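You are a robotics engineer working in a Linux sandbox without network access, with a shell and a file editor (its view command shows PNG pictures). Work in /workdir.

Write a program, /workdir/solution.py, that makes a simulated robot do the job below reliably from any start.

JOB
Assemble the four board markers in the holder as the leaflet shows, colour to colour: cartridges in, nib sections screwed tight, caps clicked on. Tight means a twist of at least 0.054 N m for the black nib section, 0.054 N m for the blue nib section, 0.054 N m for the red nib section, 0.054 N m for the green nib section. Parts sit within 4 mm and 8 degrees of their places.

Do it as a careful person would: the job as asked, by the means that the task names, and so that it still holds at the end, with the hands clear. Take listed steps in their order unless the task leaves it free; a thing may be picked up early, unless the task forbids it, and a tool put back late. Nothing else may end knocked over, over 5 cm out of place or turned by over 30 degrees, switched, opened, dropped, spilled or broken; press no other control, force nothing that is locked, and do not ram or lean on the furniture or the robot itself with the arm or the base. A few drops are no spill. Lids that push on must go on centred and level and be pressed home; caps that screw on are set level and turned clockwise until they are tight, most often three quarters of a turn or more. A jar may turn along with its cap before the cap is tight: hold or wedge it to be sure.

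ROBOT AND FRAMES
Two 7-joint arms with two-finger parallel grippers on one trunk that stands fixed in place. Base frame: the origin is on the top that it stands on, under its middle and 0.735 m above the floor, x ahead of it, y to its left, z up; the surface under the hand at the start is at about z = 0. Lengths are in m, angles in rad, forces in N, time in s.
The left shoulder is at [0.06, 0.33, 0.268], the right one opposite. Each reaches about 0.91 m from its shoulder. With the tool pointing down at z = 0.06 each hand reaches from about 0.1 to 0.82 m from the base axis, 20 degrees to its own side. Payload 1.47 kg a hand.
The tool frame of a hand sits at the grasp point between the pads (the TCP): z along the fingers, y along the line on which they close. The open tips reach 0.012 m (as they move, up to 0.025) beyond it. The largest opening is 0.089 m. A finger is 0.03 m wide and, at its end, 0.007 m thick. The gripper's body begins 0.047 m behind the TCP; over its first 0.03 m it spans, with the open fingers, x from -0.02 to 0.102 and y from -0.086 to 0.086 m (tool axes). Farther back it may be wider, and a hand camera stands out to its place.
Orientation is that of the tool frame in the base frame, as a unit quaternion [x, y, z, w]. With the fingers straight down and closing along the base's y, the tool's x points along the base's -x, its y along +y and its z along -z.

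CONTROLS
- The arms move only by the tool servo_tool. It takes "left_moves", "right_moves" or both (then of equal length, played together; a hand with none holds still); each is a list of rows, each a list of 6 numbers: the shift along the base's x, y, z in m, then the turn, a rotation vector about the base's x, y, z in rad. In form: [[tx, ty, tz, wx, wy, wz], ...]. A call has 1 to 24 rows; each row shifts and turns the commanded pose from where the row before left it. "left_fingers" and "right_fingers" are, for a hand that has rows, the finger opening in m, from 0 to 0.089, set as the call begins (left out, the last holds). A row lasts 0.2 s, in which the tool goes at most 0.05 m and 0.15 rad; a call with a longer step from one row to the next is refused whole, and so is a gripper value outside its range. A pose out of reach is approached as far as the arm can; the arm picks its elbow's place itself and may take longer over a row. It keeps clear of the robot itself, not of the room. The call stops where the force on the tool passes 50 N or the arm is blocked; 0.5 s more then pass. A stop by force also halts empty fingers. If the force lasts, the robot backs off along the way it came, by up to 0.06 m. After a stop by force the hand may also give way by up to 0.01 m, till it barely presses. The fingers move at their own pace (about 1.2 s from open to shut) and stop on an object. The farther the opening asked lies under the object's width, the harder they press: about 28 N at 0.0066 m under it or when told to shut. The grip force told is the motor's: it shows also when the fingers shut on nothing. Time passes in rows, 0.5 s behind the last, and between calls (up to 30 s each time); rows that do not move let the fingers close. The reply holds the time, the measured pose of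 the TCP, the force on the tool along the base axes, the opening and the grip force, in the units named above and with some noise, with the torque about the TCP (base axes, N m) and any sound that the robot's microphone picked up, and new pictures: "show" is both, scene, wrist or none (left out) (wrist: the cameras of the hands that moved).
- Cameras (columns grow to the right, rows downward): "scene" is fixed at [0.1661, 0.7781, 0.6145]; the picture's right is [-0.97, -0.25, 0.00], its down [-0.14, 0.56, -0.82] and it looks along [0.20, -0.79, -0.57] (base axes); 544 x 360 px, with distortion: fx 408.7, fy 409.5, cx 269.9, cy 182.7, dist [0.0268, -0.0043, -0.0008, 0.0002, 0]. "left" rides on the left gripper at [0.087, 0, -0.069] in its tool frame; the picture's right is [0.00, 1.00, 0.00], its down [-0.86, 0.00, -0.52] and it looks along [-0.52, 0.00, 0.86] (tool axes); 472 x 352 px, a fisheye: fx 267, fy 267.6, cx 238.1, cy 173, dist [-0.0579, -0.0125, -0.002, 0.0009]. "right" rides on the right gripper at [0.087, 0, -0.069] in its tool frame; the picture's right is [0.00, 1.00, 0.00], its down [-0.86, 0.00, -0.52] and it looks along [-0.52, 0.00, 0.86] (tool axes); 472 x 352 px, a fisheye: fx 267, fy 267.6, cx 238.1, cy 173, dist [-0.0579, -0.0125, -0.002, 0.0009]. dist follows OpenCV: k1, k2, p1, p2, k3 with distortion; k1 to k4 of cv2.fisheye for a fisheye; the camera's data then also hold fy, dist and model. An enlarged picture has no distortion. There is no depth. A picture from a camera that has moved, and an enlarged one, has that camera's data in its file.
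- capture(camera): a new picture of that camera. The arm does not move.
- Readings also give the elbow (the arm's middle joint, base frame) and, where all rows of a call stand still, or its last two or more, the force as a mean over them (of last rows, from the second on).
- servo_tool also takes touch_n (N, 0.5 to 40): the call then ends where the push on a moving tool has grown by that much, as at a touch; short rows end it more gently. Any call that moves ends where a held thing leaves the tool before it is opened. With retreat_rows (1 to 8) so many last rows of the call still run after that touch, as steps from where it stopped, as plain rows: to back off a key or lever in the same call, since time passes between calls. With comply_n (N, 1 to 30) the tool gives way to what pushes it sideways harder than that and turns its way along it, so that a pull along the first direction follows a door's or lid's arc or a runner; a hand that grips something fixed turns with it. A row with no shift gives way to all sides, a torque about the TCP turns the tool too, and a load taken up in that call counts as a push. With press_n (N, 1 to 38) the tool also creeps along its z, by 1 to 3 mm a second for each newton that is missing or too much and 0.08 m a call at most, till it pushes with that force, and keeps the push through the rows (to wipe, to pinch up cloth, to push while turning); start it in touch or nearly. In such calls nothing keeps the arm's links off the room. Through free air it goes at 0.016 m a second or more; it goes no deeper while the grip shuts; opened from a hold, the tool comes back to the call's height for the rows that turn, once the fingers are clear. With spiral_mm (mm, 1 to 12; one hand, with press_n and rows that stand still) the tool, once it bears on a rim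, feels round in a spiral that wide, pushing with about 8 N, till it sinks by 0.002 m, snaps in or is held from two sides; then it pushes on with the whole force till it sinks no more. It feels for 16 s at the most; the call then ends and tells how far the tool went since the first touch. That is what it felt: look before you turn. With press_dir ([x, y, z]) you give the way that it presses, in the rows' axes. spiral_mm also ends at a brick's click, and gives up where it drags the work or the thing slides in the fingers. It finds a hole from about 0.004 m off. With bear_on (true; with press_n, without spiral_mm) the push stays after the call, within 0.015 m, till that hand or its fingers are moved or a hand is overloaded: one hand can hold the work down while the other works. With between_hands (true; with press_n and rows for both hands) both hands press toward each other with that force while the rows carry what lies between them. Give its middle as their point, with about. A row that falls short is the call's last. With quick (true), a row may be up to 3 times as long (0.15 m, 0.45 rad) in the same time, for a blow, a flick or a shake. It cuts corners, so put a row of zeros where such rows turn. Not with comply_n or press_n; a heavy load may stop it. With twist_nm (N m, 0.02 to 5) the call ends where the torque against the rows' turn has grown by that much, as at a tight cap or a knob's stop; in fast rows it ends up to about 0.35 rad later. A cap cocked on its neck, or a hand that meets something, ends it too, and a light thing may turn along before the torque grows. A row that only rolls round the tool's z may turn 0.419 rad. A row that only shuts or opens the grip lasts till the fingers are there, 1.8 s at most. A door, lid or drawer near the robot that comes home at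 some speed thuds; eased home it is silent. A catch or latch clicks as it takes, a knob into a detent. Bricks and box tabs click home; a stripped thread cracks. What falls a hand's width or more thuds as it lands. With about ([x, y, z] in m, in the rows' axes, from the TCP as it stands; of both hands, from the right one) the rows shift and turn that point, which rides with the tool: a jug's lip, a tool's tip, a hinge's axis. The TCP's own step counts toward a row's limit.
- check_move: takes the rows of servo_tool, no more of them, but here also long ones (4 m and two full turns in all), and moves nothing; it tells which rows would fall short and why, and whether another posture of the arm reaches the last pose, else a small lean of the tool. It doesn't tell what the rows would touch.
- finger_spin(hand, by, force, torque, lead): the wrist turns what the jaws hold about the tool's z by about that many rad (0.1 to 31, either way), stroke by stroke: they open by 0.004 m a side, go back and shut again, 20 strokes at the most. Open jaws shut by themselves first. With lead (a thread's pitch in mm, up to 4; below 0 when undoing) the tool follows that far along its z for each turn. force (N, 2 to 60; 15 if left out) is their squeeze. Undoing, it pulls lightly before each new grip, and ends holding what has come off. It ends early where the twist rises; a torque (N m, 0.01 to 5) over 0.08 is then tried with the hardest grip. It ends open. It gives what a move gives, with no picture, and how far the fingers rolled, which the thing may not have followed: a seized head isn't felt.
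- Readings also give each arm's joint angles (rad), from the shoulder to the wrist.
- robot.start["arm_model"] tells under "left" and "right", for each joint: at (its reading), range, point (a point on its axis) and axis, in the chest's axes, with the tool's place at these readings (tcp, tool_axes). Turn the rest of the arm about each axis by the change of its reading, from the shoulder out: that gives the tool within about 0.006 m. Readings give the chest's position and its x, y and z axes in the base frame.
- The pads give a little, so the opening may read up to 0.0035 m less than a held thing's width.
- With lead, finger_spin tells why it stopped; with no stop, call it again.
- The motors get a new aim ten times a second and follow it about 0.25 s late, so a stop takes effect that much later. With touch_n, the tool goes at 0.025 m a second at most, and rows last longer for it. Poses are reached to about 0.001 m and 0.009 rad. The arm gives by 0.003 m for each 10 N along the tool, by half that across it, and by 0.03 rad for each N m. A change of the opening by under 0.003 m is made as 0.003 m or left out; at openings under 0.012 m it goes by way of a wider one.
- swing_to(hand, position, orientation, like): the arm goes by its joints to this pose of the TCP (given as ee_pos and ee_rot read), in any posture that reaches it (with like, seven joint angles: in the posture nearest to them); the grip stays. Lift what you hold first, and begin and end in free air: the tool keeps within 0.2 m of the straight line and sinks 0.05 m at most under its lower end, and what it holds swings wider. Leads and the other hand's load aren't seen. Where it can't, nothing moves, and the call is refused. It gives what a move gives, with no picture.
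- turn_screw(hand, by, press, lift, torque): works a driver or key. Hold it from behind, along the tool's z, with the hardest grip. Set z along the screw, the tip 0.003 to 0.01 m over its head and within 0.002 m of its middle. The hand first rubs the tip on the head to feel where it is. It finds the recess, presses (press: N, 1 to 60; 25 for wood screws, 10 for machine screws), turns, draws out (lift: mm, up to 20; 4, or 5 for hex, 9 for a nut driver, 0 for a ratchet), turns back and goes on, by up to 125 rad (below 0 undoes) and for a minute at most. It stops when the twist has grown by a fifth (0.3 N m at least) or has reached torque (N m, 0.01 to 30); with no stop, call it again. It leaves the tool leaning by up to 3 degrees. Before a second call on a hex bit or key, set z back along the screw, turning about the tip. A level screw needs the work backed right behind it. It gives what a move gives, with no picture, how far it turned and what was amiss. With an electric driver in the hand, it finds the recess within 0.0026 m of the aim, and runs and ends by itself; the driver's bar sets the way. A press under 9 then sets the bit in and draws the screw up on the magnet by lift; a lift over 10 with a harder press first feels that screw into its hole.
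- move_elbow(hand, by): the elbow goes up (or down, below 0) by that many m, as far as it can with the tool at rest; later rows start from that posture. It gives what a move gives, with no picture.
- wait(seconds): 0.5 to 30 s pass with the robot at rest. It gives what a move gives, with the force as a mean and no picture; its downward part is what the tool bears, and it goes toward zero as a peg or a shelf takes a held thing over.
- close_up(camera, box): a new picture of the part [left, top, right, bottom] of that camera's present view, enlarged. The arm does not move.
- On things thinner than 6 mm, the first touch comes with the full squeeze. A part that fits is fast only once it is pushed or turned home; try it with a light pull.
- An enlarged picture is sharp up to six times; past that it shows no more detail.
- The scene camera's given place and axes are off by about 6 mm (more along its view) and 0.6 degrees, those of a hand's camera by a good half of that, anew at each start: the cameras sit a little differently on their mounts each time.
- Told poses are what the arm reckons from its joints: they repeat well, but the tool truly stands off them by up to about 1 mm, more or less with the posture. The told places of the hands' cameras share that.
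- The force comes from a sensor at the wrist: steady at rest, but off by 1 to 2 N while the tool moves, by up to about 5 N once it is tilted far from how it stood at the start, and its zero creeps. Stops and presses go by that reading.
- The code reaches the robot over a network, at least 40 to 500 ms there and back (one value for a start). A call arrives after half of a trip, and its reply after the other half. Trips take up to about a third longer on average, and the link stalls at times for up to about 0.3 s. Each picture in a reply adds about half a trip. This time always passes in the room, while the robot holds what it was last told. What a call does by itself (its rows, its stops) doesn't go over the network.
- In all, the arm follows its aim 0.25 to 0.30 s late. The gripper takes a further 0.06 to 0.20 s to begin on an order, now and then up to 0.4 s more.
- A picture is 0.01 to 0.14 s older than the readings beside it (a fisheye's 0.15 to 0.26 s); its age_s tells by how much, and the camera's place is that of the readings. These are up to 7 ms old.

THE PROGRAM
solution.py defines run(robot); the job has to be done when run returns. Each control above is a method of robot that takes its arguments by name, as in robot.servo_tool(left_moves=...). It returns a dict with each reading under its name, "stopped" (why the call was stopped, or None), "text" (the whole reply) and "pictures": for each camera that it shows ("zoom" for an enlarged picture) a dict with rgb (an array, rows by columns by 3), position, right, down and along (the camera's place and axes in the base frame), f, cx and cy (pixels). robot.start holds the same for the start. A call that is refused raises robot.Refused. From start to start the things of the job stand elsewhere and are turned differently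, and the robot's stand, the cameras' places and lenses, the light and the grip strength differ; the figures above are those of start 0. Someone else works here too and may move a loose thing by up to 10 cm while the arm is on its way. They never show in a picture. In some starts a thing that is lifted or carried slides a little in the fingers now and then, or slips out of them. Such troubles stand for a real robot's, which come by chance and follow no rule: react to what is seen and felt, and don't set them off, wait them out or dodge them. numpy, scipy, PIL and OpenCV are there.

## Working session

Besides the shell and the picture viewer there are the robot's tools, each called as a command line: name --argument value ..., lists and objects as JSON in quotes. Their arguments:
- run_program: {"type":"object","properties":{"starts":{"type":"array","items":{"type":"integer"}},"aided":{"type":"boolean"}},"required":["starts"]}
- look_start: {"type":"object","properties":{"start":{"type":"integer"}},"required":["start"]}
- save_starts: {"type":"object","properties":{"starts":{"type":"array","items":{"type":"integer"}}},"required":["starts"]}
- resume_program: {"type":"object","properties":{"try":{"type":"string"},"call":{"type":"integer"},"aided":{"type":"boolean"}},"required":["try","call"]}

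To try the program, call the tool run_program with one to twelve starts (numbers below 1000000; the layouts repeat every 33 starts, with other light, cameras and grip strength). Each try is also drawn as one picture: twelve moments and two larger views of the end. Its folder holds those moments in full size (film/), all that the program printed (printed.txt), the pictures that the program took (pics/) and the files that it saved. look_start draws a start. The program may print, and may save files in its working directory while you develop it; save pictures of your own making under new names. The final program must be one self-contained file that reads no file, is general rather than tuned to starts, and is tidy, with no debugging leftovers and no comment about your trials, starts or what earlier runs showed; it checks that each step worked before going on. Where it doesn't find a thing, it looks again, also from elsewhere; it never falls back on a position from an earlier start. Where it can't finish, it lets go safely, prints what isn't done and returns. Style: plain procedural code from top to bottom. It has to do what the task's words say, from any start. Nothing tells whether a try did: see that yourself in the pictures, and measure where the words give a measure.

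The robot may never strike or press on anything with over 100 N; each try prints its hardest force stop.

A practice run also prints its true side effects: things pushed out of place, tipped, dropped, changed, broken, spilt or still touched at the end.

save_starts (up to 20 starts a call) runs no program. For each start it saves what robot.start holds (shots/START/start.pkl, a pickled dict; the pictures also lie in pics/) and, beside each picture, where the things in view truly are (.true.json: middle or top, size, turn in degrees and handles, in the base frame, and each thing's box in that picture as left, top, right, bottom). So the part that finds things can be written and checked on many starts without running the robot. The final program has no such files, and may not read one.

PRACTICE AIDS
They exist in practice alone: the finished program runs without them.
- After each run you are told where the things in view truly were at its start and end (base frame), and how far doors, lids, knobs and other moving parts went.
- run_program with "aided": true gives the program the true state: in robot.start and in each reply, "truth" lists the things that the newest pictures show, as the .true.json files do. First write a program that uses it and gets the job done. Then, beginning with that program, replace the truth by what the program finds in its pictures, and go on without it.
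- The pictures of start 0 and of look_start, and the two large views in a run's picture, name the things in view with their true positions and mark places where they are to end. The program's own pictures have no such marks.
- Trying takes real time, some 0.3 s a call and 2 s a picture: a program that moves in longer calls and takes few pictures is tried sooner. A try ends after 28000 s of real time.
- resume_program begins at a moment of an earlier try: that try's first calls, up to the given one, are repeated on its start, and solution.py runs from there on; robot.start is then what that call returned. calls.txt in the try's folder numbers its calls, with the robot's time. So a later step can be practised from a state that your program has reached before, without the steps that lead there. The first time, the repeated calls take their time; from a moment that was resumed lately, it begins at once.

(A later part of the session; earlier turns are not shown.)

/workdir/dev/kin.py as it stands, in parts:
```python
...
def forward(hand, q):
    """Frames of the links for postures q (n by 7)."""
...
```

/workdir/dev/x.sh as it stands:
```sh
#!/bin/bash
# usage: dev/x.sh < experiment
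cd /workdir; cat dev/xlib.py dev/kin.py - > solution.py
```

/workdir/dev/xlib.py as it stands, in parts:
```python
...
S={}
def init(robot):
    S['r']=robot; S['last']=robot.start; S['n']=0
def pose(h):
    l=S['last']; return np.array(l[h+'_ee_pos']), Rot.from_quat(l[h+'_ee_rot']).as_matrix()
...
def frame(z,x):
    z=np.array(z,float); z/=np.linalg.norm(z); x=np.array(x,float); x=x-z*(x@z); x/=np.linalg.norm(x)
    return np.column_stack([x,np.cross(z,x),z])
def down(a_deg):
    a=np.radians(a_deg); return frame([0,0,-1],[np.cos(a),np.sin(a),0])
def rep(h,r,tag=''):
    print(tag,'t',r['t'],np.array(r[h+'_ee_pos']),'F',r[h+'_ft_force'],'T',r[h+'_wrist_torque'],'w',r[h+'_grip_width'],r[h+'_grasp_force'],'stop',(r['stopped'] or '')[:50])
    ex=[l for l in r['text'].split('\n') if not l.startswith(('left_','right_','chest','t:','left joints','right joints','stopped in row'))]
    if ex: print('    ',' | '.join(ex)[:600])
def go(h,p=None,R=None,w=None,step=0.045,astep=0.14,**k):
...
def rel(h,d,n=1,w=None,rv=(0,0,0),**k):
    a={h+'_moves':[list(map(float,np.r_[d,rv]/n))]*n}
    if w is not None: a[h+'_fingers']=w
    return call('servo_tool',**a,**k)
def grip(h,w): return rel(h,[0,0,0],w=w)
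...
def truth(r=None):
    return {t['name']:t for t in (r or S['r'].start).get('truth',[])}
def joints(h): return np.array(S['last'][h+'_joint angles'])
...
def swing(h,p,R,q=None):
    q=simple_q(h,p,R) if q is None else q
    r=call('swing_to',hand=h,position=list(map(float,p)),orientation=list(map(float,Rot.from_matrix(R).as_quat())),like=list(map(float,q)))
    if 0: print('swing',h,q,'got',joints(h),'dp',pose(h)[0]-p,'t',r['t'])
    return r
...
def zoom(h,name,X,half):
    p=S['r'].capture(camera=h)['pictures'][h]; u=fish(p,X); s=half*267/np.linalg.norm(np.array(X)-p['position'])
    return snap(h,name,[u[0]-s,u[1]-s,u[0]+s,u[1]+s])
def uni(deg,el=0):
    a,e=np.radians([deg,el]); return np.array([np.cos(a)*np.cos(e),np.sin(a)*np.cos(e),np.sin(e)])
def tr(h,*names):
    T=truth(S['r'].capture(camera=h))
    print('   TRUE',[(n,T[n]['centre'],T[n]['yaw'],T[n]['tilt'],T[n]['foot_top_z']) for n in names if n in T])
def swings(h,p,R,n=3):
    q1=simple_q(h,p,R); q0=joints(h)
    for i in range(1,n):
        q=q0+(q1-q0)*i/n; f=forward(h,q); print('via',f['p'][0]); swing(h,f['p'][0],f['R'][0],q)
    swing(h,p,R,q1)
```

resume_program --try "runs/019_start1" --call 312 --aided true

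```text
start 1: the program ran to its end; ended at 364 s after 11 calls; force stops 0; side effects: marker black cap is still touched; picture: runs/021_start1/film.png
truly, at the start (base frame, m): marker holder middle [0.367, 0.075, 0.024], turned -90.0 degrees; black barrel middle [0.487, 0.215, 0.055], turned -90.0 degrees; black ink cartridge middle [0.487, 0.015, 0.06], turned -90.0 degrees; blue barrel middle [0.487, 0.315, 0.055], turned -90.0 degrees; blue ink cartridge middle [0.487, -0.085, 0.06], turned -90.0 degrees; red barrel middle [0.487, 0.165, 0.055], turned -90.0 degrees; red ink cartridge middle [0.487, 0.065, 0.06], turned -90.0 degrees; green barrel middle [0.487, 0.265, 0.055], turned -90.0 degrees; green ink cartridge middle [0.487, -0.035, 0.06], turned -90.0 degrees; black nib section middle [0.306, 0.247, 0.017], turned 110.0 degrees; black marker cap middle [0.309, 0.013, 0.019], turned -73.0 degrees; blue nib section middle [0.181, 0.3, 0.009], turned -170.0 degrees; blue marker cap middle [0.307, 0.316, 0.019], turned -105.0 degrees; red nib section middle [0.133, 0.166, 0.009], turned -84.0 degrees; red marker cap middle [0.318, -0.068, 0.019], turned -72.0 degrees; green nib section middle [0.349, 0.313, 0.017], turned -40.0 degrees
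truly, at the end (base frame, m): marker holder middle [0.367, 0.075, 0.024], turned -90.0 degrees; black barrel middle [0.367, 0.15, 0.061], turned -83.0 degrees; blue barrel middle [0.487, 0.315, 0.055], turned -90.0 degrees; blue ink cartridge middle [0.487, -0.085, 0.06], turned -90.0 degrees; red barrel middle [0.487, 0.165, 0.055], turned -90.0 degrees; red ink cartridge middle [0.487, 0.065, 0.06], turned -90.0 degrees; green barrel middle [0.487, 0.265, 0.055], turned -90.0 degrees; green ink cartridge middle [0.487, -0.035, 0.06], turned -90.0 degrees; black nib section middle [0.367, 0.15, 0.122], turned -14.0 degrees; black marker cap middle [0.341, 0.305, 0.308], turned -53.0 degrees; blue nib section middle [0.181, 0.3, 0.009], turned -170.0 degrees; blue marker cap middle [0.307, 0.316, 0.019], turned -105.0 degrees; red nib section middle [0.133, 0.166, 0.009], turned -84.0 degrees; red marker cap middle [0.318, -0.068, 0.019], turned -72.0 degrees; green nib section middle [0.349, 0.313, 0.017], turned -40.0 degrees; green marker cap middle [0.17, -0.094, 0.011], turned -109.0 degrees
1 REF [ 0.7046  0.6523 -0.0276  1.1424  0.6842  1.7721  1.02  ] it found no way there; nothing moved
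0.6 REF [ 1.2404  0.3774 -0.2394  1.6174  1.2261  0.7241  0.1392] it found no way there; nothing moved
0.4 REF [ 1.5082  0.2399 -0.3452  1.855   1.4971  0.2    -0.3012] it found no way there; nothing moved
0.333 REF [ 1.598   0.1939 -0.3807  1.9345  1.5879  0.0245 -0.4487] it found no way there; nothing moved
0.3 REF [ 1.6422  0.1712 -0.3982  1.9737  1.6326 -0.062  -0.5214] it found no way there; nothing moved
0.25 REF [ 1.7092  0.1368 -0.4247  2.0331  1.7003 -0.193  -0.6315] it found no way there; nothing moved
0.2 ok [ 1.7761  0.1025 -0.4511  2.0925  1.768  -0.324  -0.7416] got [ 1.702  0.103 -0.372  2.091  1.763 -0.335 -0.744] 362.4
1 REF [ 0.7046  0.6523 -0.0276  1.1424  0.6842  1.7721  1.02  ] it found no way there; nothing moved
0.6 REF [ 1.2404  0.3774 -0.2394  1.6174  1.2261  0.7241  0.1392] it found no way there; nothing moved
0.4 ok [ 1.5082  0.2399 -0.3452  1.855   1.4971  0.2    -0.3012] got [ 1.457  0.237 -0.284  1.855  1.484  0.18  -0.297] 364.0
every row is in reach
```

```bash
cd /workdir; dev/x.sh <<'E'
def trys(robot,h,q,tag):
    f=forward(h,q)
    try:
        swing(h,f['p'][0],f['R'][0],q); print(tag,'ok',q,'got',joints(h),S['last']['t']); return True
    except robot.Refused as e:
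        print(tag,'REF',str(e)[:100]); return False
def run(robot):
    init(robot); h='left'; g='right'; Z=np.array([0,0,1.])
    q0=joints(g); q1=np.array([ 0.7046,0.6523,-0.0276,1.1424,0.6842,1.7721,1.02])
    swing(h,[0.0,0.75,0.35],down(90))
    for s in (1,0.6,0.3):
        if trys(robot,g,q0+(q1-q0)*s,s): return
    print('open')
    grip(g,0.04)
    for s in (1,0.6,0.3):
        if trys(robot,g,q0+(q1-q0)*s,s): return
E
```

```text
(no output)
```

resume_program --try "runs/019_start1" --call 312 --aided true

```text
start 1: the program ran to its end; ended at 368 s after 6 calls; force stops 0; side effects: none; picture: runs/022_start1/film.png
truly, at the start (base frame, m): marker holder middle [0.367, 0.075, 0.024], turned -90.0 degrees; black barrel middle [0.487, 0.215, 0.055], turned -90.0 degrees; black ink cartridge middle [0.487, 0.015, 0.06], turned -90.0 degrees; blue barrel middle [0.487, 0.315, 0.055], turned -90.0 degrees; blue ink cartridge middle [0.487, -0.085, 0.06], turned -90.0 degrees; red barrel middle [0.487, 0.165, 0.055], turned -90.0 degrees; red ink cartridge middle [0.487, 0.065, 0.06], turned -90.0 degrees; green barrel middle [0.487, 0.265, 0.055], turned -90.0 degrees; green ink cartridge middle [0.487, -0.035, 0.06], turned -90.0 degrees; black nib section middle [0.306, 0.247, 0.017], turned 110.0 degrees; black marker cap middle [0.309, 0.013, 0.019], turned -73.0 degrees; blue nib section middle [0.181, 0.3, 0.009], turned -170.0 degrees; blue marker cap middle [0.307, 0.316, 0.019], turned -105.0 degrees; red nib section middle [0.133, 0.166, 0.009], turned -84.0 degrees; red marker cap middle [0.318, -0.068, 0.019], turned -72.0 degrees; green nib section middle [0.349, 0.313, 0.017], turned -40.0 degrees
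truly, at the end (base frame, m): marker holder middle [0.367, 0.075, 0.024], turned -90.0 degrees; black barrel middle [0.367, 0.15, 0.061], turned -83.0 degrees; blue barrel middle [0.487, 0.315, 0.055], turned -90.0 degrees; blue ink cartridge middle [0.487, -0.085, 0.06], turned -90.0 degrees; red barrel middle [0.487, 0.165, 0.055], turned -90.0 degrees; red ink cartridge middle [0.487, 0.065, 0.06], turned -90.0 degrees; green barrel middle [0.487, 0.265, 0.055], turned -90.0 degrees; green ink cartridge middle [0.487, -0.035, 0.06], turned -90.0 degrees; black nib section middle [0.367, 0.15, 0.122], turned -14.0 degrees; black marker cap middle [0.307, 0.04, 0.019], turned 72.0 degrees; blue nib section middle [0.181, 0.3, 0.009], turned -170.0 degrees; blue marker cap middle [0.307, 0.316, 0.019], turned -105.0 degrees; red nib section middle [0.133, 0.166, 0.009], turned -84.0 degrees; red marker cap middle [0.318, -0.068, 0.019], turned -72.0 degrees; green nib section middle [0.349, 0.313, 0.017], turned -40.0 degrees; green marker cap middle [0.17, -0.094, 0.011], turned -109.0 degrees
1 REF it found no way there; nothing moved
0.6 REF it found no way there; nothing moved
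0.3 REF it found no way there; nothing moved
open
1 ok [ 0.7046  0.6523 -0.0276  1.1424  0.6842  1.7721  1.02  ] got [ 0.695  0.653 -0.012  1.143  0.677  1.766  1.023] 368.3
```

```bash
cd /workdir; cat > tmp/a.py <<'E'
import numpy as np
exec(open('dev/kin.py').read())
from scipy.spatial.transform import Rotation as Rot
q0=np.array([ 2.044,-0.035,-0.557,2.33,2.039,-0.848,-1.182]); q1=np.array([ 0.7046,0.6523,-0.0276,1.1424,0.6842,1.7721,1.02])
def info(a,b,tag):
    s=np.linspace(a,b,9); f=forward('right',q0+(q1-q0)*s[:,None]); R=f['R']
    up=R[:,2,:]; 
    print(tag,a,b,'tilt from start',np.degrees(np.arccos(np.clip(up@up[0],-1,1))).round(0),'rot',np.degrees(Rot.from_matrix(R[-1]@R[0].T).magnitude()).round(0))
info(0,.2,'ok');info(0,.25,'ref');info(.2,.4,'ok');info(.2,.6,'ref');info(0,1,'ref')
E
python3 tmp/a.py; grep -n swing runs/010_start1/calls.txt runs/017_start1/calls.txt | head -20; grep -n "" runs/010_start1/calls.txt | sed -n '92,125p' | tr '\n' ';'
```

```text
ok 0 0.2 tilt from start [ 0.  5.  9. 14. 18. 22. 26. 30. 33.] rot 34.0
ref 0 0.25 tilt from start [ 0.  6. 12. 17. 22. 27. 31. 36. 40.] rot 40.0
ok 0.2 0.4 tilt from start [ 0.  3.  7. 10. 13. 16. 18. 21. 24.] rot 26.0
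ref 0.2 0.6 tilt from start [ 0.  7. 13. 18. 24. 29. 33. 38. 44.] rot 47.0
ref 0 1 tilt from start [ 0. 22. 40. 53. 63. 72. 80. 86. 90.] rot 96.0
runs/010_start1/calls.txt:93:93 94.3 s swing_to
runs/010_start1/calls.txt:94:94 98.1 s swing_to
runs/010_start1/calls.txt:105:105 110.4 s swing_to
runs/017_start1/calls.txt:93:93 94.3 s swing_to
runs/017_start1/calls.txt:94:94 98.1 s swing_to
runs/017_start1/calls.txt:105:105 110.4 s swing_to
runs/017_start1/calls.txt:125:125 124.1 s swing_to
runs/017_start1/calls.txt:126:126 127.8 s swing_to
runs/017_start1/calls.txt:128:128 131.1 s swing_to
runs/017_start1/calls.txt:132:132 135.9 s swing_to
92:92 90.6 s close_up;93:93 94.3 s swing_to;94:94 98.1 s swing_to;95:95 99.2 s servo_tool;96:96 99.2 s capture;97:97 100.7 s servo_tool;98:98 102.3 s servo_tool;99:99 104.3 s servo_tool;100:100 104.4 s capture;101:101 106.2 s servo_tool;102:102 106.4 s capture;103:103 106.5 s capture;104:104 106.6 s close_up;105:105 110.4 s swing_to;106:106 111.4 s servo_tool;107:107 111.5 s capture;108:108 111.6 s capture;109:109 111.7 s close_up;110:110 112.6 s servo_tool;111:111 113.4 s servo_tool;112:112 114.2 s servo_tool;113:113 115.0 s servo_tool;114:114 115.9 s servo_tool;115:115 116.7 s servo_tool;116:116 117.8 s servo_tool;117:117 117.9 s capture;118:118 118.0 s capture;119:119 118.1 s close_up;120:120 119.4 s servo_tool;121:121 120.6 s servo_tool;122:122 120.7 s capture;123:123 120.8 s close_up;
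```

```bash
cd /workdir
dev/x.sh <<'E'
def run(robot):
    init(robot); h='left'; g='right'; Z=np.array([0,0,1.])
    ub=np.array([-0.7078,-0.0074,-0.7063]); bb=np.array([0.0071,0.0002,0.0339])
    al=np.arccos(-ub[2]); az=uni(160)
    R2=frame(-np.cos(al)*Z+np.sin(al)*az,-Z)
    top=np.array([0.367,0.15,0.117]); p2=top-R2@bb
    go(g,p2+[0,0,0.033],R2); zoom(g,'k2',top+[0,0,0.025],0.03); tr(g,'black marker cap')
    for i in range(20):
        r=rel(g,[0,0,-0.002],n=1,touch_n=3)
        if i>10 or r['stopped']: rep(g,r,'down %.4f'%(pose(g)[0][2]-p2[2]))
        if r['stopped'] or r[g+'_ft_force'][2]>2.5: break
    zoom(g,'k25',top+[0,0,0.01],0.03); tr(g,'black marker cap')
    rep(g,grip(g,0.036)); rel(g,-0.05*R2[:,2],n=3)
    zoom(g,'k3',top+[0,0,0.01],0.03); tr(g,'black marker cap')
    rel(g,[0,0,0.1],n=3); swings(g,[0.3,-0.25,0.3],down(0))
    grip(h,0.0); swing(h,[0.367,0.15,0.24],down(0))
    go(h,[0.367,0.15,0.20]); rep(h,rel(h,[0,0,-0.03],n=15,touch_n=2),'touch')
    for i in range(16):
        r=rel(h,[0,0,-0.001]); rep(h,r)
        if r['left_ft_force'][2]>36: break
    rel(h,[0,0,0.04],n=2); grip(h,0.036); tr(h,'black marker cap'); zoom(h,'k4',top+[0,0,0.01],0.03)
E
```

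```text
(no output)
```

resume_program --try "runs/020_start1" --call 333 --aided true

```text
start 1: the program ran to its end; ended at 433 s after 58 calls; force stops 0; side effects: none; picture: runs/023_start1/film.png
truly, at the start (base frame, m): marker holder middle [0.367, 0.075, 0.024], turned -90.0 degrees; black barrel middle [0.487, 0.215, 0.055], turned -90.0 degrees; black ink cartridge middle [0.487, 0.015, 0.06], turned -90.0 degrees; blue barrel middle [0.487, 0.315, 0.055], turned -90.0 degrees; blue ink cartridge middle [0.487, -0.085, 0.06], turned -90.0 degrees; red barrel middle [0.487, 0.165, 0.055], turned -90.0 degrees; red ink cartridge middle [0.487, 0.065, 0.06], turned -90.0 degrees; green barrel middle [0.487, 0.265, 0.055], turned -90.0 degrees; green ink cartridge middle [0.487, -0.035, 0.06], turned -90.0 degrees; black nib section middle [0.306, 0.247, 0.017], turned 110.0 degrees; black marker cap middle [0.309, 0.013, 0.019], turned -73.0 degrees; blue nib section middle [0.181, 0.3, 0.009], turned -170.0 degrees; blue marker cap middle [0.307, 0.316, 0.019], turned -105.0 degrees; red nib section middle [0.133, 0.166, 0.009], turned -84.0 degrees; red marker cap middle [0.318, -0.068, 0.019], turned -72.0 degrees; green nib section middle [0.349, 0.313, 0.017], turned -40.0 degrees
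truly, at the end (base frame, m): marker holder middle [0.367, 0.075, 0.024], turned -90.0 degrees; black barrel middle [0.367, 0.15, 0.061], turned -83.0 degrees; blue barrel middle [0.487, 0.315, 0.055], turned -90.0 degrees; blue ink cartridge middle [0.487, -0.085, 0.06], turned -90.0 degrees; red barrel middle [0.487, 0.165, 0.055], turned -90.0 degrees; red ink cartridge middle [0.487, 0.065, 0.06], turned -90.0 degrees; green barrel middle [0.487, 0.265, 0.055], turned -90.0 degrees; green ink cartridge middle [0.487, -0.035, 0.06], turned -90.0 degrees; black nib section middle [0.367, 0.15, 0.122], turned -14.0 degrees; black marker cap middle [0.367, 0.15, 0.136], turned -41.0 degrees; blue nib section middle [0.181, 0.3, 0.009], turned -170.0 degrees; blue marker cap middle [0.307, 0.316, 0.019], turned -105.0 degrees; red nib section middle [0.133, 0.166, 0.009], turned -84.0 degrees; red marker cap middle [0.318, -0.068, 0.019], turned -72.0 degrees; green nib section middle [0.349, 0.313, 0.017], turned -40.0 degrees; green marker cap middle [0.17, -0.094, 0.011], turned -109.0 degrees
3, 0.1, 0.3] T [0.04, -0.12, -0.02] w 0.0216 27.3 stop 
down 0.0056 t 396.1 [0.3856 0.1441 0.1516] F [-0.5, -0.2, 0.4] T [0.07, -0.15, -0.05] w 0.0216 26.8 stop 
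down 0.0043 t 397.0 [0.3856 0.1441 0.1503] F [-0.2, 0.0, 0.2] T [0.04, -0.1, -0.01] w 0.0216 27.1 stop 
down 0.0016 t 397.8 [0.3856 0.144  0.1476] F [-0.4, 0.1, 0.1] T [0.04, -0.12, -0.02] w 0.0216 27.6 stop 
down 0.0014 t 399.1 [0.3859 0.1444 0.1474] F [-0.4, -0.1, 1.1] T [0.04, -0.09, -0.01] w 0.0216 26.8 stop stopped in row 1 (right hand): the force on the to
   TRUE [('black marker cap', [0.369, 0.151, 0.138], -41.0, 0, [0.118, 0.157])]
 t 400.6 [0.3851 0.1437 0.1475] F [-0.3, -0.1, 0.1] T [0.07, -0.1, -0.03] w 0.0356 0.0 stop 
   TRUE [('black marker cap', [0.368, 0.15, 0.138], -41.0, 0, [0.119, 0.157])]
via [0.4157 0.0076 0.3443]
via [ 0.3664 -0.1296  0.3523]
touch t 417.0 [0.3674 0.1498 0.1806] F [0.1, 0.1, 1.0] T [-0.01, 0.06, 0.0] w 0.0 21.9 stop stopped in row 12 (left hand): the force on the to
 t 417.9 [0.3675 0.1497 0.1805] F [0.1, 0.0, 2.6] T [0.0, 0.05, -0.02] w 0.0 22.2 stop 
 t 418.7 [0.3679 0.1494 0.1804] F [-0.2, 0.0, 4.5] T [0.0, 0.03, -0.01] w 0.0 21.4 stop 
 t 419.5 [0.3682 0.1498 0.1804] F [-0.2, -0.1, 6.0] T [0.01, 0.05, -0.01] w 0.0 22.1 stop 
 t 420.4 [0.3686 0.1498 0.1803] F [-0.4, 0.0, 7.6] T [0.0, 0.08, -0.01] w 0.0 21.9 stop 
 t 421.2 [0.3684 0.1492 0.1801] F [-0.4, -0.1, 7.6] T [0.03, 0.02, -0.01] w 0.0 21.5 stop 
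 t 422.0 [0.3687 0.1497 0.1799] F [-0.3, 0.0, 8.9] T [0.0, 0.04, -0.01] w 0.0 22.0 stop 
 t 422.9 [0.3691 0.1486 0.1793] F [-0.9, 0.2, 10.3] T [0.0, 0.1, 0.0] w 0.0 21.8 stop 
     heard: snap
 t 423.7 [0.3696 0.1484 0.1792] F [-1.2, 0.5, 13.1] T [-0.03, 0.1, 0.01] w 0.0 21.7 stop 
 t 424.5 [0.3695 0.1483 0.1792] F [-1.2, 0.2, 13.1] T [0.0, 0.09, 0.0] w 0.0 21.9 stop 
 t 425.3 [0.3698 0.1483 0.1792] F [-1.2, 0.5, 16.4] T [-0.03, 0.15, 0.0] w 0.0 22.2 stop 
 t 426.2 [0.3698 0.1482 0.1792] F [-1.2, 0.3, 16.3] T [0.0, 0.15, 0.0] w 0.0 22.2 stop 
 t 427.0 [0.3701 0.1478 0.1791] F [-1.4, 0.4, 18.4] T [0.02, 0.17, -0.01] w 0.0 21.6 stop 
 t 427.8 [0.3701 0.1479 0.1791] F [-1.5, 0.4, 19.8] T [0.01, 0.16, 0.0] w 0.0 22.2 stop 
 t 428.6 [0.3706 0.148  0.179 ] F [-1.6, 0.3, 21.3] T [0.04, 0.19, 0.0] w 0.0 22.4 stop 
 t 429.5 [0.3711 0.1478 0.179 ] F [-1.7, 0.3, 23.2] T [0.06, 0.21, 0.0] w 0.0 22.4 stop 
 t 430.3 [0.372  0.1474 0.179 ] F [-1.2, 0.0, 22.5] T [0.0, 0.2, 0.0] w 0.0 21.1 stop 
   TRUE [('black marker cap', [0.367, 0.15, 0.136], -41.0, 0, [0.117, 0.155])]
```

```bash
cd /workdir
ls runs/011_start1 runs/013_start1; for r in 011 013 014 015 016; do echo == $r; head -14 runs/${r}_start1/printed.txt | cut -c1-200; done
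```

```text
runs/011_start1:
calls.txt
film
film.png
pics
printed.txt
s0.pkl
s0.png
solution.py

runs/013_start1:
calls.txt
film
film.png
pics
printed.txt
solution.py
== 011
swing left [ 0.5265 -0.3761  0.0034  2.4369  0.0014  1.0808  0.18  ] got [ 0.522 -0.374  0.009  2.435  0.003  1.084  0.176] dp [-0.0001 -0.0003  0.    ] t 124.1
 t 127.8 [0.3671 0.1505 0.133 ] F [0.0, -0.1, 0.3] T [0.02, 0.01, 0.0] w 0.0196 28.0 stop 
   TRUE [('black nib section', [0.367, 0.15, 0.128], -15.0, 0, [0.105, 0.151]), ('black barrel', [0.367, 0.15, 0.061], -84.0, 0, [0.014, 0.107])]
spin t 145.3 [0.3668 0.1506 0.1332] F [0.2, 0.1, 0.2] T [-0.01, 0.04, 0.0] w 0.0308 0.0 stop 
     fingers rolled: 3.142 | strokes: 3
   TRUE [('black nib section', [0.367, 0.15, 0.128], 165.0, 0, [0.105, 0.151]), ('black barrel', [0.367, 0.15, 0.061], 132.0, 0, [0.014, 0.107])]
spin t 163.9 [0.3661 0.1499 0.1331] F [-0.1, -0.2, 0.2] T [0.03, 0.0, 0.0] w 0.0308 0.2 stop 
     fingers rolled: 3.142 | strokes: 3
   TRUE [('black nib section', [0.367, 0.15, 0.128], -15.0, 0, [0.105, 0.151]), ('black barrel', [0.367, 0.15, 0.061], 8.0, 0, [0.014, 0.107])]
spin t 182.1 [0.3663 0.1504 0.1332] F [0.5, -0.2, 0.3] T [0.02, 0.09, 0.0] w 0.03 0.1 stop 
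     fingers rolled: 3.142 | strokes: 3
   TRUE [('black nib section', [0.367, 0.15, 0.127], 165.0, 0, [0.104, 0.15]), ('black barrel', [0.367, 0.15, 0.061], -138.0, 0, [0.014, 0.107])]
== 013
stroke -0.49 t 145.6 [0.3677 0.1503 0.1333] F [0.9, -0.8, 0.2] T [-0.02, 0.03, -0.01] w 0.0196 28.2 stop stopped in row 4 (left hand): the torque grew by t
     other [-0.08, -0.04, 0.04] [-0.7, 0.5, 0.0] [ 0.48  -0.244  0.047  2.592  0.023  0.785  0.724]
-0.534 [-0.08, -0.02, 0.01] t 146.4 [0.3678 0.1502 0.1333] F [0.5, -0.4, 0.2] T [0.01, 0.06, 0.0] w 0.0196 27.9 stop 
-0.584 [-0.08, -0.02, 0.01] t 147.3 [0.3678 0.1502 0.1333] F [0.4, -0.4, 0.2] T [0.03, 0.05, 0.02] w 0.0196 28.5 stop 
-0.638 [-0.07, -0.02, 0.01] t 148.1 [0.3679 0.1502 0.1333] F [0.5, -0.2, 0.6] T [0.0, 0.07, 0.01] w 0.0196 28.2 stop 
-0.688 [-0.07, -0.02, -0.01] t 148.9 [0.3679 0.1501 0.1333] F [0.4, 0.0, 0.4] T [-0.01, 0.06, 0.01] w 0.0196 27.5 stop 
-0.736 [-0.07, 0.0, 0.01] t 149.8 [0.3679 0.15   0.1333] F [0.1, -0.4, 0.4] T [0.03, 0.03, 0.01] w 0.0196 27.8 stop 
-0.786 [-0.04, 0.0, 0.05] t 150.6 [0.3679 0.15   0.1332] F [0.2, 0.1, 0.2] T [-0.06, 0.06, 0.01] w 0.0196 28.0 stop 
-0.832 [-0.06, 0.01, 0.03] t 151.4 [0.3679 0.15   0.1332] F [0.1, -0.2, 0.2] T [-0.02, 0.05, 0.01] w 0.0196 27.8 stop 
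-0.884 [-0.06, 0.01, 0.03] t 152.2 [0.3676 0.1498 0.1332] F [0.0, -0.1, 0.1] T [-0.01, 0.02, 0.0] w 0.0196 28.8 stop 
-0.937 [-0.05, -0.01, 0.04] t 153.0 [0.3676 0.1498 0.1332] F [-0.1, -0.1, 0.3] T [-0.02, 0.02, 0.01] w 0.0196 28.1 stop 
-0.983 [-0.07, 0.01, 0.01] t 153.9 [0.3676 0.1497 0.1332] F [0.2, 0.0, 0.3] T [-0.03, 0.06, 0.0] w 0.0196 27.6 stop 
-1.030 [-0.06, -0.01, 0.02] t 154.7 [0.3676 0.1496 0.1331] F [0.2, -0.2, -0.1] T [-0.01, 0.06, 0.0] w 0.0196 27.5 stop 
-1.084 [-0.16, -0.07, -0.01] t 155.5 [0.3673 0.1501 0.1332] F [0.6, -0.9, 0.5] T [0.05, 0.05, 0.0] w 0.0196 28.6 stop 
== 014
stroke -1.41 [2.1, -3.2, 0.2] [0.05, 0.05, 0.01] False
stroke -2.81 [1.1, -2.1, 0.4] [-0.04, -0.01, 0.0] False
stroke -4.22 [1.5, -2.7, 0.4] [-0.01, 0.01, 0.02] False
stroke -5.63 [1.8, -2.6, 0.2] [0.01, 0.06, 0.01] False
stroke -7.03 [1.8, -2.3, 0.3] [0.01, 0.04, 0.02] False
stroke -8.44 [0.4, -3.1, 0.3] [-0.08, 0.1, 0.01] False
stroke -9.85 [0.5, -3.3, 0.1] [-0.04, 0.09, 0.0] False
stroke -11.25 [-0.9, -2.4, 0.1] [0.01, 0.11, -0.01] False
stroke -12.65 [0.4, -1.2, 0.5] [0.02, 0.03, 0.0] False
-12.75 0.02 -0.02 0.0 [0.6, -0.6, 0.3] []
-12.85 0.01 0.01 0.01 [1.4, -2.5, 0.7] []
-12.95 0.0 0.03 -0.01 [1.0, -1.0, 0.3] []
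-13.05 0.01 0.03 0.0 [1.1, -1.3, 0.3] []
-13.15 0.0 0.03 0.0 [0.9, -1.3, 0.4] []
== 015
stroke -15.755334266911728
   TRUE [('black nib section', [0.366, 0.15, 0.123], 162.0, 0, [0.1, 0.146]), ('black barrel', [0.367, 0.15, 0.061], -83.0, 0, [0.014, 0.107])]
stroke -17.158110398174212
   TRUE [('black nib section', [0.366, 0.15, 0.123], 82.0, 0, [0.1, 0.146]), ('black barrel', [0.366, 0.15, 0.061], -83.0, 0, [0.014, 0.107])]
-18.46 0.03 0.03 0.03 [2.1, -2.7, 0.4] []
-18.56 0.06 0.01 0.05 [0.9, -4.3, 0.6] []
stroke -18.55643690429672
   TRUE [('black nib section', [0.366, 0.151, 0.122], 2.0, 0, [0.099, 0.146]), ('black barrel', [0.366, 0.151, 0.061], -83.0, 0, [0.014, 0.107])]
-18.65 0.06 -0.04 0.07 [0.3, -0.3, 0.7] []
-18.75 0.08 -0.05 0.08 [0.4, -0.5, 0.7] []
-18.85 0.24 -0.19 0.23 [0.0, -0.9, 0.4] []
-18.95 0.22 -0.17 0.2 [0.9, -1.2, 0.2] []
-19.05 0.18 -0.09 0.17 [1.1, -1.4, 0.6] []
-19.15 0.07 -0.02 0.07 [1.4, -2.2, 0.3] []
== 016
stroke -1.41 [0.2, 3.2, 1.2] [0.6, 1.5, 0.3] 0.0 False -120.0 2 [0.367, 0.146, 0.128] [0.367, 0.075, 0.024] 0
stroke -2.80 [0.6, 2.6, 1.1] [-0.2, 1.0, 0.2] -0.01 False -143.0 2 [0.367, 0.147, 0.128] [0.367, 0.075, 0.024] 0
stroke -4.21 [0.1, 2.4, 0.3] [0.4, 1.6, 2.5] -0.01 False -147.0 1 [0.368, 0.147, 0.127] [0.367, 0.075, 0.024] 0
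stroke -5.61 [-0.1, 4.1, 1.6] [0.6, 1.3, 0.1] 0.01 False -171.0 3 [0.366, 0.145, 0.127] [0.367, 0.075, 0.024] 0
stroke -7.00 [-0.2, 3.3, 1.5] [0.4, 2.0, 0.6] 0.0 False -176.0 3 [0.368, 0.144, 0.127] [0.367, 0.075, 0.024] 0
stroke -8.40 [0.1, 3.6, 1.2] [0.3, 2.0, 2.6] 0.01 False -177.0 3 [0.367, 0.145, 0.126] [0.367, 0.075, 0.024] 0
stroke -9.81 [0.2, 3.1, 1.7] [0.0, 1.2, 2.9] 0.01 False 180.0 3 [0.367, 0.144, 0.126] [0.367, 0.075, 0.024] 0
stroke -11.20 [-0.7, 3.6, 1.7] [1.0, 1.5, 0.2] 0.0 False 152.0 2 [0.367, 0.146, 0.125] [0.367, 0.074, 0.024] 0
stroke -12.60 [-1.7, 4.5, 4.3] [0.2, 2.6, 3.1] 0.0 False 151.0 4 [0.368, 0.143, 0.125] [0.367, 0.074, 0.024] 0
stroke -14.00 [-0.2, 3.4, 1.5] [0.3, 0.8, 0.6] -0.01 False 130.0 3 [0.367, 0.144, 0.125] [0.367, 0.074, 0.024] 0
stroke -15.40 [-0.4, 3.6, 1.8] [0.8, 2.5, 0.7] 0.0 False 122.0 3 [0.367, 0.144, 0.124] [0.367, 0.074, 0.024] 0
stroke -16.81 [-1.0, 3.6, 2.1] [0.5, 2.3, 0.8] 0.0 False 114.0 3 [0.367, 0.145, 0.124] [0.367, 0.074, 0.024] 0
stroke -18.21 [-0.3, 4.2, 1.9] [-0.1, 1.5, 3.1] -0.01 False 101.0 3 [0.367, 0.144, 0.123] [0.367, 0.074, 0.024] 0
stroke -19.61 [-0.7, 4.0, 2.5] [0.2, 2.7, 2.9] 0.0 False 101.0 4 [0.368, 0.143, 0.123] [0.367, 0.074, 0.024] 0
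```

```bash
cd /workdir; sed -n '/^def run/,$p' runs/016_start1/solution.py; sed -n '124,140p' runs/016_start1/calls.txt | tr '\n' ';'; tail -12 runs/016_start1/printed.txt | cut -c1-200
```

```text
def run(robot):
    init(robot); h='left'
    p0=np.array([0.367,0.15,0.133]); tot=0
    for i in range(20):
        go(h,p0,w=0.026)
        rel(h,[0,0,0],rv=(0,0,0.7 if i==0 else 1.4),n=4)
        go(h,p0); grip(h,0.012)
        s=0.003 if i<3 else 0.0045 if i<12 else 0.006
        r=rel(h,[0,-s,0],n=2); f=r['left_ft_force']
        y0=pose(h)[1]
        r=rel(h,[0,0,-0.00045],rv=(0,0,-1.4),n=7,twist_nm=0.09)
        a=Rot.from_matrix(pose(h)[1]@y0.T).as_rotvec()[2]; tot+=a
        T=truth(robot.capture(camera=h))
        print('stroke %.2f'%tot,f,r['left_ft_force'],r['left_wrist_torque'][2],bool(r['stopped']),T['black barrel']['yaw'],T['black barrel']['tilt'],T['black nib section']['centre'],T['marker holder']['centre'],T['marker holder']['tilt'])
        rel(h,[0,s,0],n=2)
        p0[2]-=0.0003
        if r['stopped'] and r['left_wrist_torque'][2]>0.08: break
124 122.2 s servo_tool;125 124.1 s swing_to;126 125.8 s servo_tool;127 127.1 s servo_tool;128 128.6 s servo_tool;129 129.4 s servo_tool;130 131.4 s servo_tool;131 132.4 s servo_tool;132 134.4 s servo_tool;133 134.5 s capture;134 135.6 s servo_tool;135 137.2 s servo_tool;136 138.6 s servo_tool;137 139.4 s servo_tool;138 141.2 s servo_tool;139 142.2 s servo_tool;140 144.3 s servo_tool;stroke -12.60 [-1.7, 4.5, 4.3] [0.2, 2.6, 3.1] 0.0 False 151.0 4 [0.368, 0.143, 0.125] [0.367, 0.074, 0.024] 0
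stroke -14.00 [-0.2, 3.4, 1.5] [0.3, 0.8, 0.6] -0.01 False 130.0 3 [0.367, 0.144, 0.125] [0.367, 0.074, 0.024] 0
stroke -15.40 [-0.4, 3.6, 1.8] [0.8, 2.5, 0.7] 0.0 False 122.0 3 [0.367, 0.144, 0.124] [0.367, 0.074, 0.024] 0
stroke -16.81 [-1.0, 3.6, 2.1] [0.5, 2.3, 0.8] 0.0 False 114.0 3 [0.367, 0.145, 0.124] [0.367, 0.074, 0.024] 0
stroke -18.21 [-0.3, 4.2, 1.9] [-0.1, 1.5, 3.1] -0.01 False 101.0 3 [0.367, 0.144, 0.123] [0.367, 0.074, 0.024] 0
stroke -19.61 [-0.7, 4.0, 2.5] [0.2, 2.7, 2.9] 0.0 False 101.0 4 [0.368, 0.143, 0.123] [0.367, 0.074, 0.024] 0
stroke -21.01 [-0.9, 4.1, 2.6] [0.5, 2.5, 2.9] 0.01 False 101.0 4 [0.368, 0.143, 0.123] [0.367, 0.074, 0.024] 0
stroke -22.42 [0.0, 4.1, 1.5] [-0.7, 1.6, 2.8] -0.01 False 54.0 4 [0.367, 0.143, 0.122] [0.367, 0.074, 0.024] 0
stroke -23.81 [-1.1, 4.6, 2.5] [-0.4, 2.5, 3.2] 0.02 False -22.0 4 [0.368, 0.142, 0.122] [0.367, 0.074, 0.024] 0
stroke -25.22 [-1.2, 4.0, 2.6] [-0.1, 2.1, 3.5] -0.01 False -101.0 4 [0.368, 0.143, 0.122] [0.367, 0.074, 0.024] 0
stroke -26.62 [-0.6, 4.4, 1.9] [-0.4, 2.8, 3.1] 0.0 False 177.0 4 [0.367, 0.142, 0.122] [0.367, 0.074, 0.024] 0
stroke -28.02 [-0.4, 4.2, 1.9] [0.6, 1.5, 2.6] 0.02 False 95.0 3 [0.367, 0.143, 0.122] [0.367, 0.073, 0.024] 0
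```

```bash
cd /workdir; dev/x.sh <<'E'
def run(robot):
    init(robot); h='left'
    p0=np.array([0.367,0.15,0.133]); tot=0
    for i in range(19):
        go(h,p0,w=0.026)
        rel(h,[0,0,0],rv=(0,0,0.7 if i==0 else 1.4),n=4)
        go(h,p0); grip(h,0.012)
        F=4 if i<2 else 10 if i<12 else 16 if i<16 else 22
        r=rel(h,[0,0,0],n=6,press_n=F); f=r['left_ft_force']; z0=pose(h)[0][2]
        y0=pose(h)[1]
        r=rel(h,[0,0,0],rv=(0,0,-1.4),n=10,press_n=F)
        a=Rot.from_matrix(pose(h)[1]@y0.T).as_rotvec()[2]; tot+=a
        T=truth(robot.capture(camera=h))
        b=T['black barrel']['yaw']; nb=T['black nib section']['yaw']
        print('%.2f'%tot,F,f,r['left_ft_force'],r['left_wrist_torque'][2],'z %.4f %.4f'%(z0,pose(h)[0][2]),b,(nb-b)%360,T['black barrel']['tilt'],T['black nib section']['foot_top_z'])
        p0[2]-=0.0003
        grip(h,0.026)
E
```

```text
(no output)
```

resume_program --try "runs/016_start1" --call 126 --aided true

```text
start 1: the program ran to its end; ended at 341 s after 152 calls; force stops 0; side effects: none; picture: runs/024_start1/film.png
truly, at the start (base frame, m): marker holder middle [0.367, 0.075, 0.024], turned -90.0 degrees; black barrel middle [0.487, 0.215, 0.055], turned -90.0 degrees; black ink cartridge middle [0.487, 0.015, 0.06], turned -90.0 degrees; blue barrel middle [0.487, 0.315, 0.055], turned -90.0 degrees; blue ink cartridge middle [0.487, -0.085, 0.06], turned -90.0 degrees; red barrel middle [0.487, 0.165, 0.055], turned -90.0 degrees; red ink cartridge middle [0.487, 0.065, 0.06], turned -90.0 degrees; green barrel middle [0.487, 0.265, 0.055], turned -90.0 degrees; green ink cartridge middle [0.487, -0.035, 0.06], turned -90.0 degrees; black nib section middle [0.306, 0.247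, 0.017], turned 110.0 degrees; black marker cap middle [0.309, 0.013, 0.019], turned -73.0 degrees; blue nib section middle [0.181, 0.3, 0.009], turned -170.0 degrees; blue marker cap middle [0.307, 0.316, 0.019], turned -105.0 degrees; red nib section middle [0.133, 0.166, 0.009], turned -84.0 degrees; red marker cap middle [0.318, -0.068, 0.019], turned -72.0 degrees; green nib section middle [0.349, 0.313, 0.017], turned -40.0 degrees
truly, at the end (base frame, m): marker holder middle [0.368, 0.075, 0.024], turned -90.0 degrees; black barrel middle [0.368, 0.15, 0.061], turned -111.0 degrees; blue barrel middle [0.487, 0.315, 0.055], turned -90.0 degrees; blue ink cartridge middle [0.487, -0.085, 0.06], turned -90.0 degrees; red barrel middle [0.487, 0.165, 0.055], turned -90.0 degrees; red ink cartridge middle [0.487, 0.065, 0.06], turned -90.0 degrees; green barrel middle [0.487, 0.265, 0.055], turned -90.0 degrees; green ink cartridge middle [0.487, -0.035, 0.06], turned -90.0 degrees; black nib section middle [0.368, 0.15, 0.122], turned -42.0 degrees; black marker cap middle [0.309, 0.013, 0.019], turned -73.0 degrees; blue nib section middle [0.181, 0.3, 0.009], turned -170.0 degrees; blue marker cap middle [0.307, 0.316, 0.019], turned -105.0 degrees; red nib section middle [0.133, 0.166, 0.009], turned -84.0 degrees; red marker cap middle [0.318, -0.068, 0.019], turned -72.0 degrees; green nib section middle [0.349, 0.312, 0.017], turned -40.0 degrees; green marker cap middle [0.17, -0.094, 0.011], turned -109.0 degrees
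-1.40 4 [-0.3, 0.1, 4.1] [-0.2, -0.1, 3.6] 0.01 z 0.1328 0.1324 -88.0 353.0 0 [0.105, 0.151]
-2.80 4 [0.0, -0.1, 2.8] [-0.8, 0.5, 5.1] 0.0 z 0.1321 0.1315 -91.0 276.0 0 [0.104, 0.15]
-4.20 10 [-0.8, 1.1, 9.4] [-1.5, 0.5, 10.9] 0.0 z 0.1323 0.1318 -95.0 200.0 2 [0.103, 0.15]
-5.60 10 [-1.0, 1.1, 9.2] [-0.7, -0.6, 10.1] -0.01 z 0.1325 0.1317 -99.0 123.0 2 [0.103, 0.149]
-7.00 10 [-0.8, 1.0, 9.2] [-1.1, -0.6, 10.6] -0.01 z 0.1310 0.1304 -104.0 48.0 2 [0.102, 0.149]
-8.40 10 [-1.1, 0.8, 9.6] [-0.8, -0.1, 10.7] 0.0 z 0.1316 0.1309 -107.0 331.0 1 [0.102, 0.149]
-9.80 10 [-0.9, 0.6, 9.5] [-1.3, -0.3, 10.4] 0.0 z 0.1310 0.1304 -110.0 253.0 2 [0.101, 0.148]
-11.19 10 [-0.9, 0.7, 9.6] [-0.8, 0.0, 8.5] 0.0 z 0.1305 0.1301 -113.0 176.0 2 [0.101, 0.148]
-12.59 10 [-1.6, 1.0, 9.9] [-1.4, -0.4, 9.3] 0.0 z 0.1309 0.1305 -116.0 99.0 1 [0.101, 0.147]
-13.98 10 [-1.0, 0.7, 9.8] [-1.5, 0.2, 11.0] 0.0 z 0.1299 0.1292 -119.0 22.0 1 [0.1, 0.147]
-15.38 10 [-0.9, 0.4, 10.1] [-1.0, -0.5, 9.6] 0.0 z 0.1301 0.1295 -123.0 306.0 1 [0.1, 0.146]
-16.77 10 [-2.9, 0.5, 9.9] [-2.2, -0.2, 11.2] -0.01 z 0.1291 0.1286 -127.0 230.0 2 [0.099, 0.146]
-18.17 16 [-1.2, 1.6, 15.0] [-2.4, -1.5, 16.1] -0.01 z 0.1294 0.1286 -132.0 153.0 3 [0.099, 0.146]
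-19.57 16 [-1.9, 0.8, 15.0] [-2.4, -1.3, 16.1] 0.01 z 0.1284 0.1274 -141.0 82.0 3 [0.098, 0.145]
-20.97 16 [-2.3, 0.4, 15.4] [-1.8, 0.0, 16.0] 0.03 z 0.1285 0.1278 156.0 69.0 3 [0.098, 0.145]
-22.37 16 [-2.2, 1.3, 16.4] [-2.7, 0.7, 16.5] 0.02 z 0.1283 0.1280 76.0 69.0 3 [0.098, 0.145]
-23.77 22 [-2.6, 1.4, 20.9] [-2.8, -0.6, 20.9] 0.02 z 0.1275 0.1247 9.0 68.0 3 [0.098, 0.145]
-25.16 22 [-2.2, 1.7, 20.7] [-4.9, 1.8, 23.8] 0.09 z 0.1265 0.1228 -52.0 69.0 3 [0.099, 0.145]
-26.56 22 [-2.2, 2.1, 22.1] [-3.4, 0.0, 20.7] 0.08 z 0.1272 0.1230 -111.0 69.0 3 [0.098, 0.146]
```

```bash
cd /workdir
dev/x.sh <<'E'
def run(robot):
    init(robot); h='left'
    p0=np.array([0.3675,0.15,0.1445]); tot=0
    go(h,p0,w=0.026)
    for F,tw in ((15,0.05),(15,0.07),(22,0.07),(22,0.1),(30,0.07),(30,0.1),(30,0.13),(37,0.1),(37,0.13),(37,0.16),(37,0.2)):
        go(h,p0,down(40),w=0.026)
        go(h,p0); grip(h,0.008)
        r=rel(h,[0,0,0],n=10,press_n=F); f=r['left_ft_force']; z0=pose(h)[0]; t0=r['left_wrist_torque'][2]
        T=truth(robot.capture(camera=h)); b0=T['black barrel']['yaw']
        y0=pose(h)[1]
        r=rel(h,[0,0,0],rv=(0,0,-1.0),n=14,press_n=F,twist_nm=tw)
        a=Rot.from_matrix(pose(h)[1]@y0.T).as_rotvec()[2]
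        T=truth(robot.capture(camera=h))
        b=T['black barrel']['yaw']; nb=T['black nib section']['yaw']
        print(F,tw,'turn %.0f'%np.degrees(a),'barrel',(b-b0+180)%360-180,'rel',(nb-b)%360,'tilt',T['black barrel']['tilt'],f,r['left_ft_force'],t0,r['left_wrist_torque'][2],z0,pose(h)[0],r['left_grip_width'],(r['stopped'] or '')[:60])
        grip(h,0.026)
E
```

```text
(no output)
```

resume_program --try "runs/024_start1" --call 278 --aided true

```text
start 1: the program ran to its end; ended at 447 s after 89 calls; force stops 0; side effects: none; picture: runs/025_start1/film.png
truly, at the start (base frame, m): marker holder middle [0.367, 0.075, 0.024], turned -90.0 degrees; black barrel middle [0.487, 0.215, 0.055], turned -90.0 degrees; black ink cartridge middle [0.487, 0.015, 0.06], turned -90.0 degrees; blue barrel middle [0.487, 0.315, 0.055], turned -90.0 degrees; blue ink cartridge middle [0.487, -0.085, 0.06], turned -90.0 degrees; red barrel middle [0.487, 0.165, 0.055], turned -90.0 degrees; red ink cartridge middle [0.487, 0.065, 0.06], turned -90.0 degrees; green barrel middle [0.487, 0.265, 0.055], turned -90.0 degrees; green ink cartridge middle [0.487, -0.035, 0.06], turned -90.0 degrees; black nib section middle [0.306, 0.247, 0.017], turned 110.0 degrees; black marker cap middle [0.309, 0.013, 0.019], turned -73.0 degrees; blue nib section middle [0.181, 0.3, 0.009], turned -170.0 degrees; blue marker cap middle [0.307, 0.316, 0.019], turned -105.0 degrees; red nib section middle [0.133, 0.166, 0.009], turned -84.0 degrees; red marker cap middle [0.318, -0.068, 0.019], turned -72.0 degrees; green nib section middle [0.349, 0.313, 0.017], turned -40.0 degrees
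truly, at the end (base frame, m): marker holder middle [0.369, 0.074, 0.024], turned -91.0 degrees; black barrel middle [0.37, 0.149, 0.061], turned 138.0 degrees; blue barrel middle [0.488, 0.315, 0.055], turned -90.0 degrees; blue ink cartridge middle [0.488, -0.085, 0.06], turned -90.0 degrees; red barrel middle [0.488, 0.165, 0.055], turned -90.0 degrees; red ink cartridge middle [0.488, 0.065, 0.06], turned -90.0 degrees; green barrel middle [0.488, 0.265, 0.055], turned -90.0 degrees; green ink cartridge middle [0.488, -0.035, 0.06], turned -90.0 degrees; black nib section middle [0.37, 0.149, 0.122], turned -153.0 degrees; black marker cap middle [0.309, 0.012, 0.019], turned -73.0 degrees; blue nib section middle [0.181, 0.3, 0.009], turned -170.0 degrees; blue marker cap middle [0.308, 0.316, 0.019], turned -105.0 degrees; red nib section middle [0.133, 0.166, 0.009], turned -84.0 degrees; red marker cap middle [0.318, -0.069, 0.019], turned -72.0 degrees; green nib section middle [0.35, 0.312, 0.017], turned -40.0 degrees; green marker cap middle [0.17, -0.094, 0.011], turned -109.0 degrees
15 0.05 turn -2 barrel 1.0 rel 69.0 tilt 2 [-0.5, 0.0, 14.4] [0.0, 0.2, 1.6] -0.01 -0.01 [0.3712 0.1484 0.1428] [0.3709 0.1481 0.143 ] 0.0164 stopped in row 3 (left hand): the torque grew by the amount 
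15 0.07 turn -5 barrel -2.0 rel 69.0 tilt 2 [-0.8, 0.1, 15.9] [-0.8, 0.2, 1.8] -0.02 -0.02 [0.371  0.1482 0.1434] [0.3706 0.148  0.1434] 0.0164 stopped in row 3 (left hand): the torque grew by the amount 
22 0.07 turn -2 barrel -2.0 rel 69.0 tilt 2 [-1.4, 0.3, 21.8] [-0.7, 0.3, 2.7] -0.01 -0.01 [0.3718 0.1479 0.1418] [0.3712 0.1487 0.1424] 0.0164 stopped in row 3 (left hand): the torque grew by the amount 
22 0.1 turn -3 barrel -2.0 rel 69.0 tilt 2 [-1.3, 0.9, 21.7] [-1.0, 0.5, 2.7] -0.01 0.0 [0.3727 0.148  0.1419] [0.3724 0.1484 0.1423] 0.0164 stopped in row 3 (left hand): the torque grew by the amount 
30 0.07 turn -2 barrel -1.0 rel 69.0 tilt 3 [-2.6, -0.4, 30.9] [-1.8, 0.8, 3.8] -0.02 0.0 [0.3737 0.1463 0.1418] [0.3729 0.147  0.1426] 0.0164 stopped in row 2 (left hand): the torque grew by the amount 
30 0.1 turn -4 barrel -4.0 rel 69.0 tilt 3 [-2.8, 1.4, 30.2] [-2.0, 0.8, 3.7] 0.0 -0.01 [0.373  0.1466 0.1416] [0.3723 0.1476 0.1425] 0.0164 stopped in row 3 (left hand): the torque grew by the amount 
30 0.13 turn -29 barrel -26.0 rel 69.0 tilt 3 [-3.5, 0.7, 30.9] [-1.5, 0.8, 3.2] -0.01 -0.03 [0.3739 0.1464 0.1416] [0.3733 0.147  0.1422] 0.0164 stopped in row 9 (left hand): the torque grew by the amount 
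37 0.1 turn -4 barrel -4.0 rel 69.0 tilt 3 [-4.4, 1.7, 37.0] [-2.4, 1.3, 4.5] -0.04 0.0 [0.3741 0.1466 0.1416] [0.3735 0.1467 0.1421] 0.0164 stopped in row 3 (left hand): the torque grew by the amount 
37 0.13 turn -14 barrel -12.0 rel 69.0 tilt 3 [-4.7, 1.8, 37.4] [-2.1, 1.3, 4.0] -0.01 -0.01 [0.374  0.1466 0.1416] [0.3735 0.1471 0.1423] 0.0164 stopped in row 5 (left hand): the torque grew by the amount 
37 0.16 turn -38 barrel -31.0 rel 69.0 tilt 3 [-4.8, 2.2, 37.7] [-1.7, 1.1, 3.9] -0.01 0.0 [0.3737 0.1472 0.1416] [0.3737 0.1485 0.1419] 0.0164 stopped in row 11 (left hand): the torque grew by the amount
37 0.2 turn -57 barrel -48.0 rel 69.0 tilt 5 [-4.3, 2.9, 37.0] [-3.3, 2.8, 36.0] 0.01 0.01 [0.3744 0.1463 0.1416] [0.3754 0.1461 0.1412] 0.0164
```

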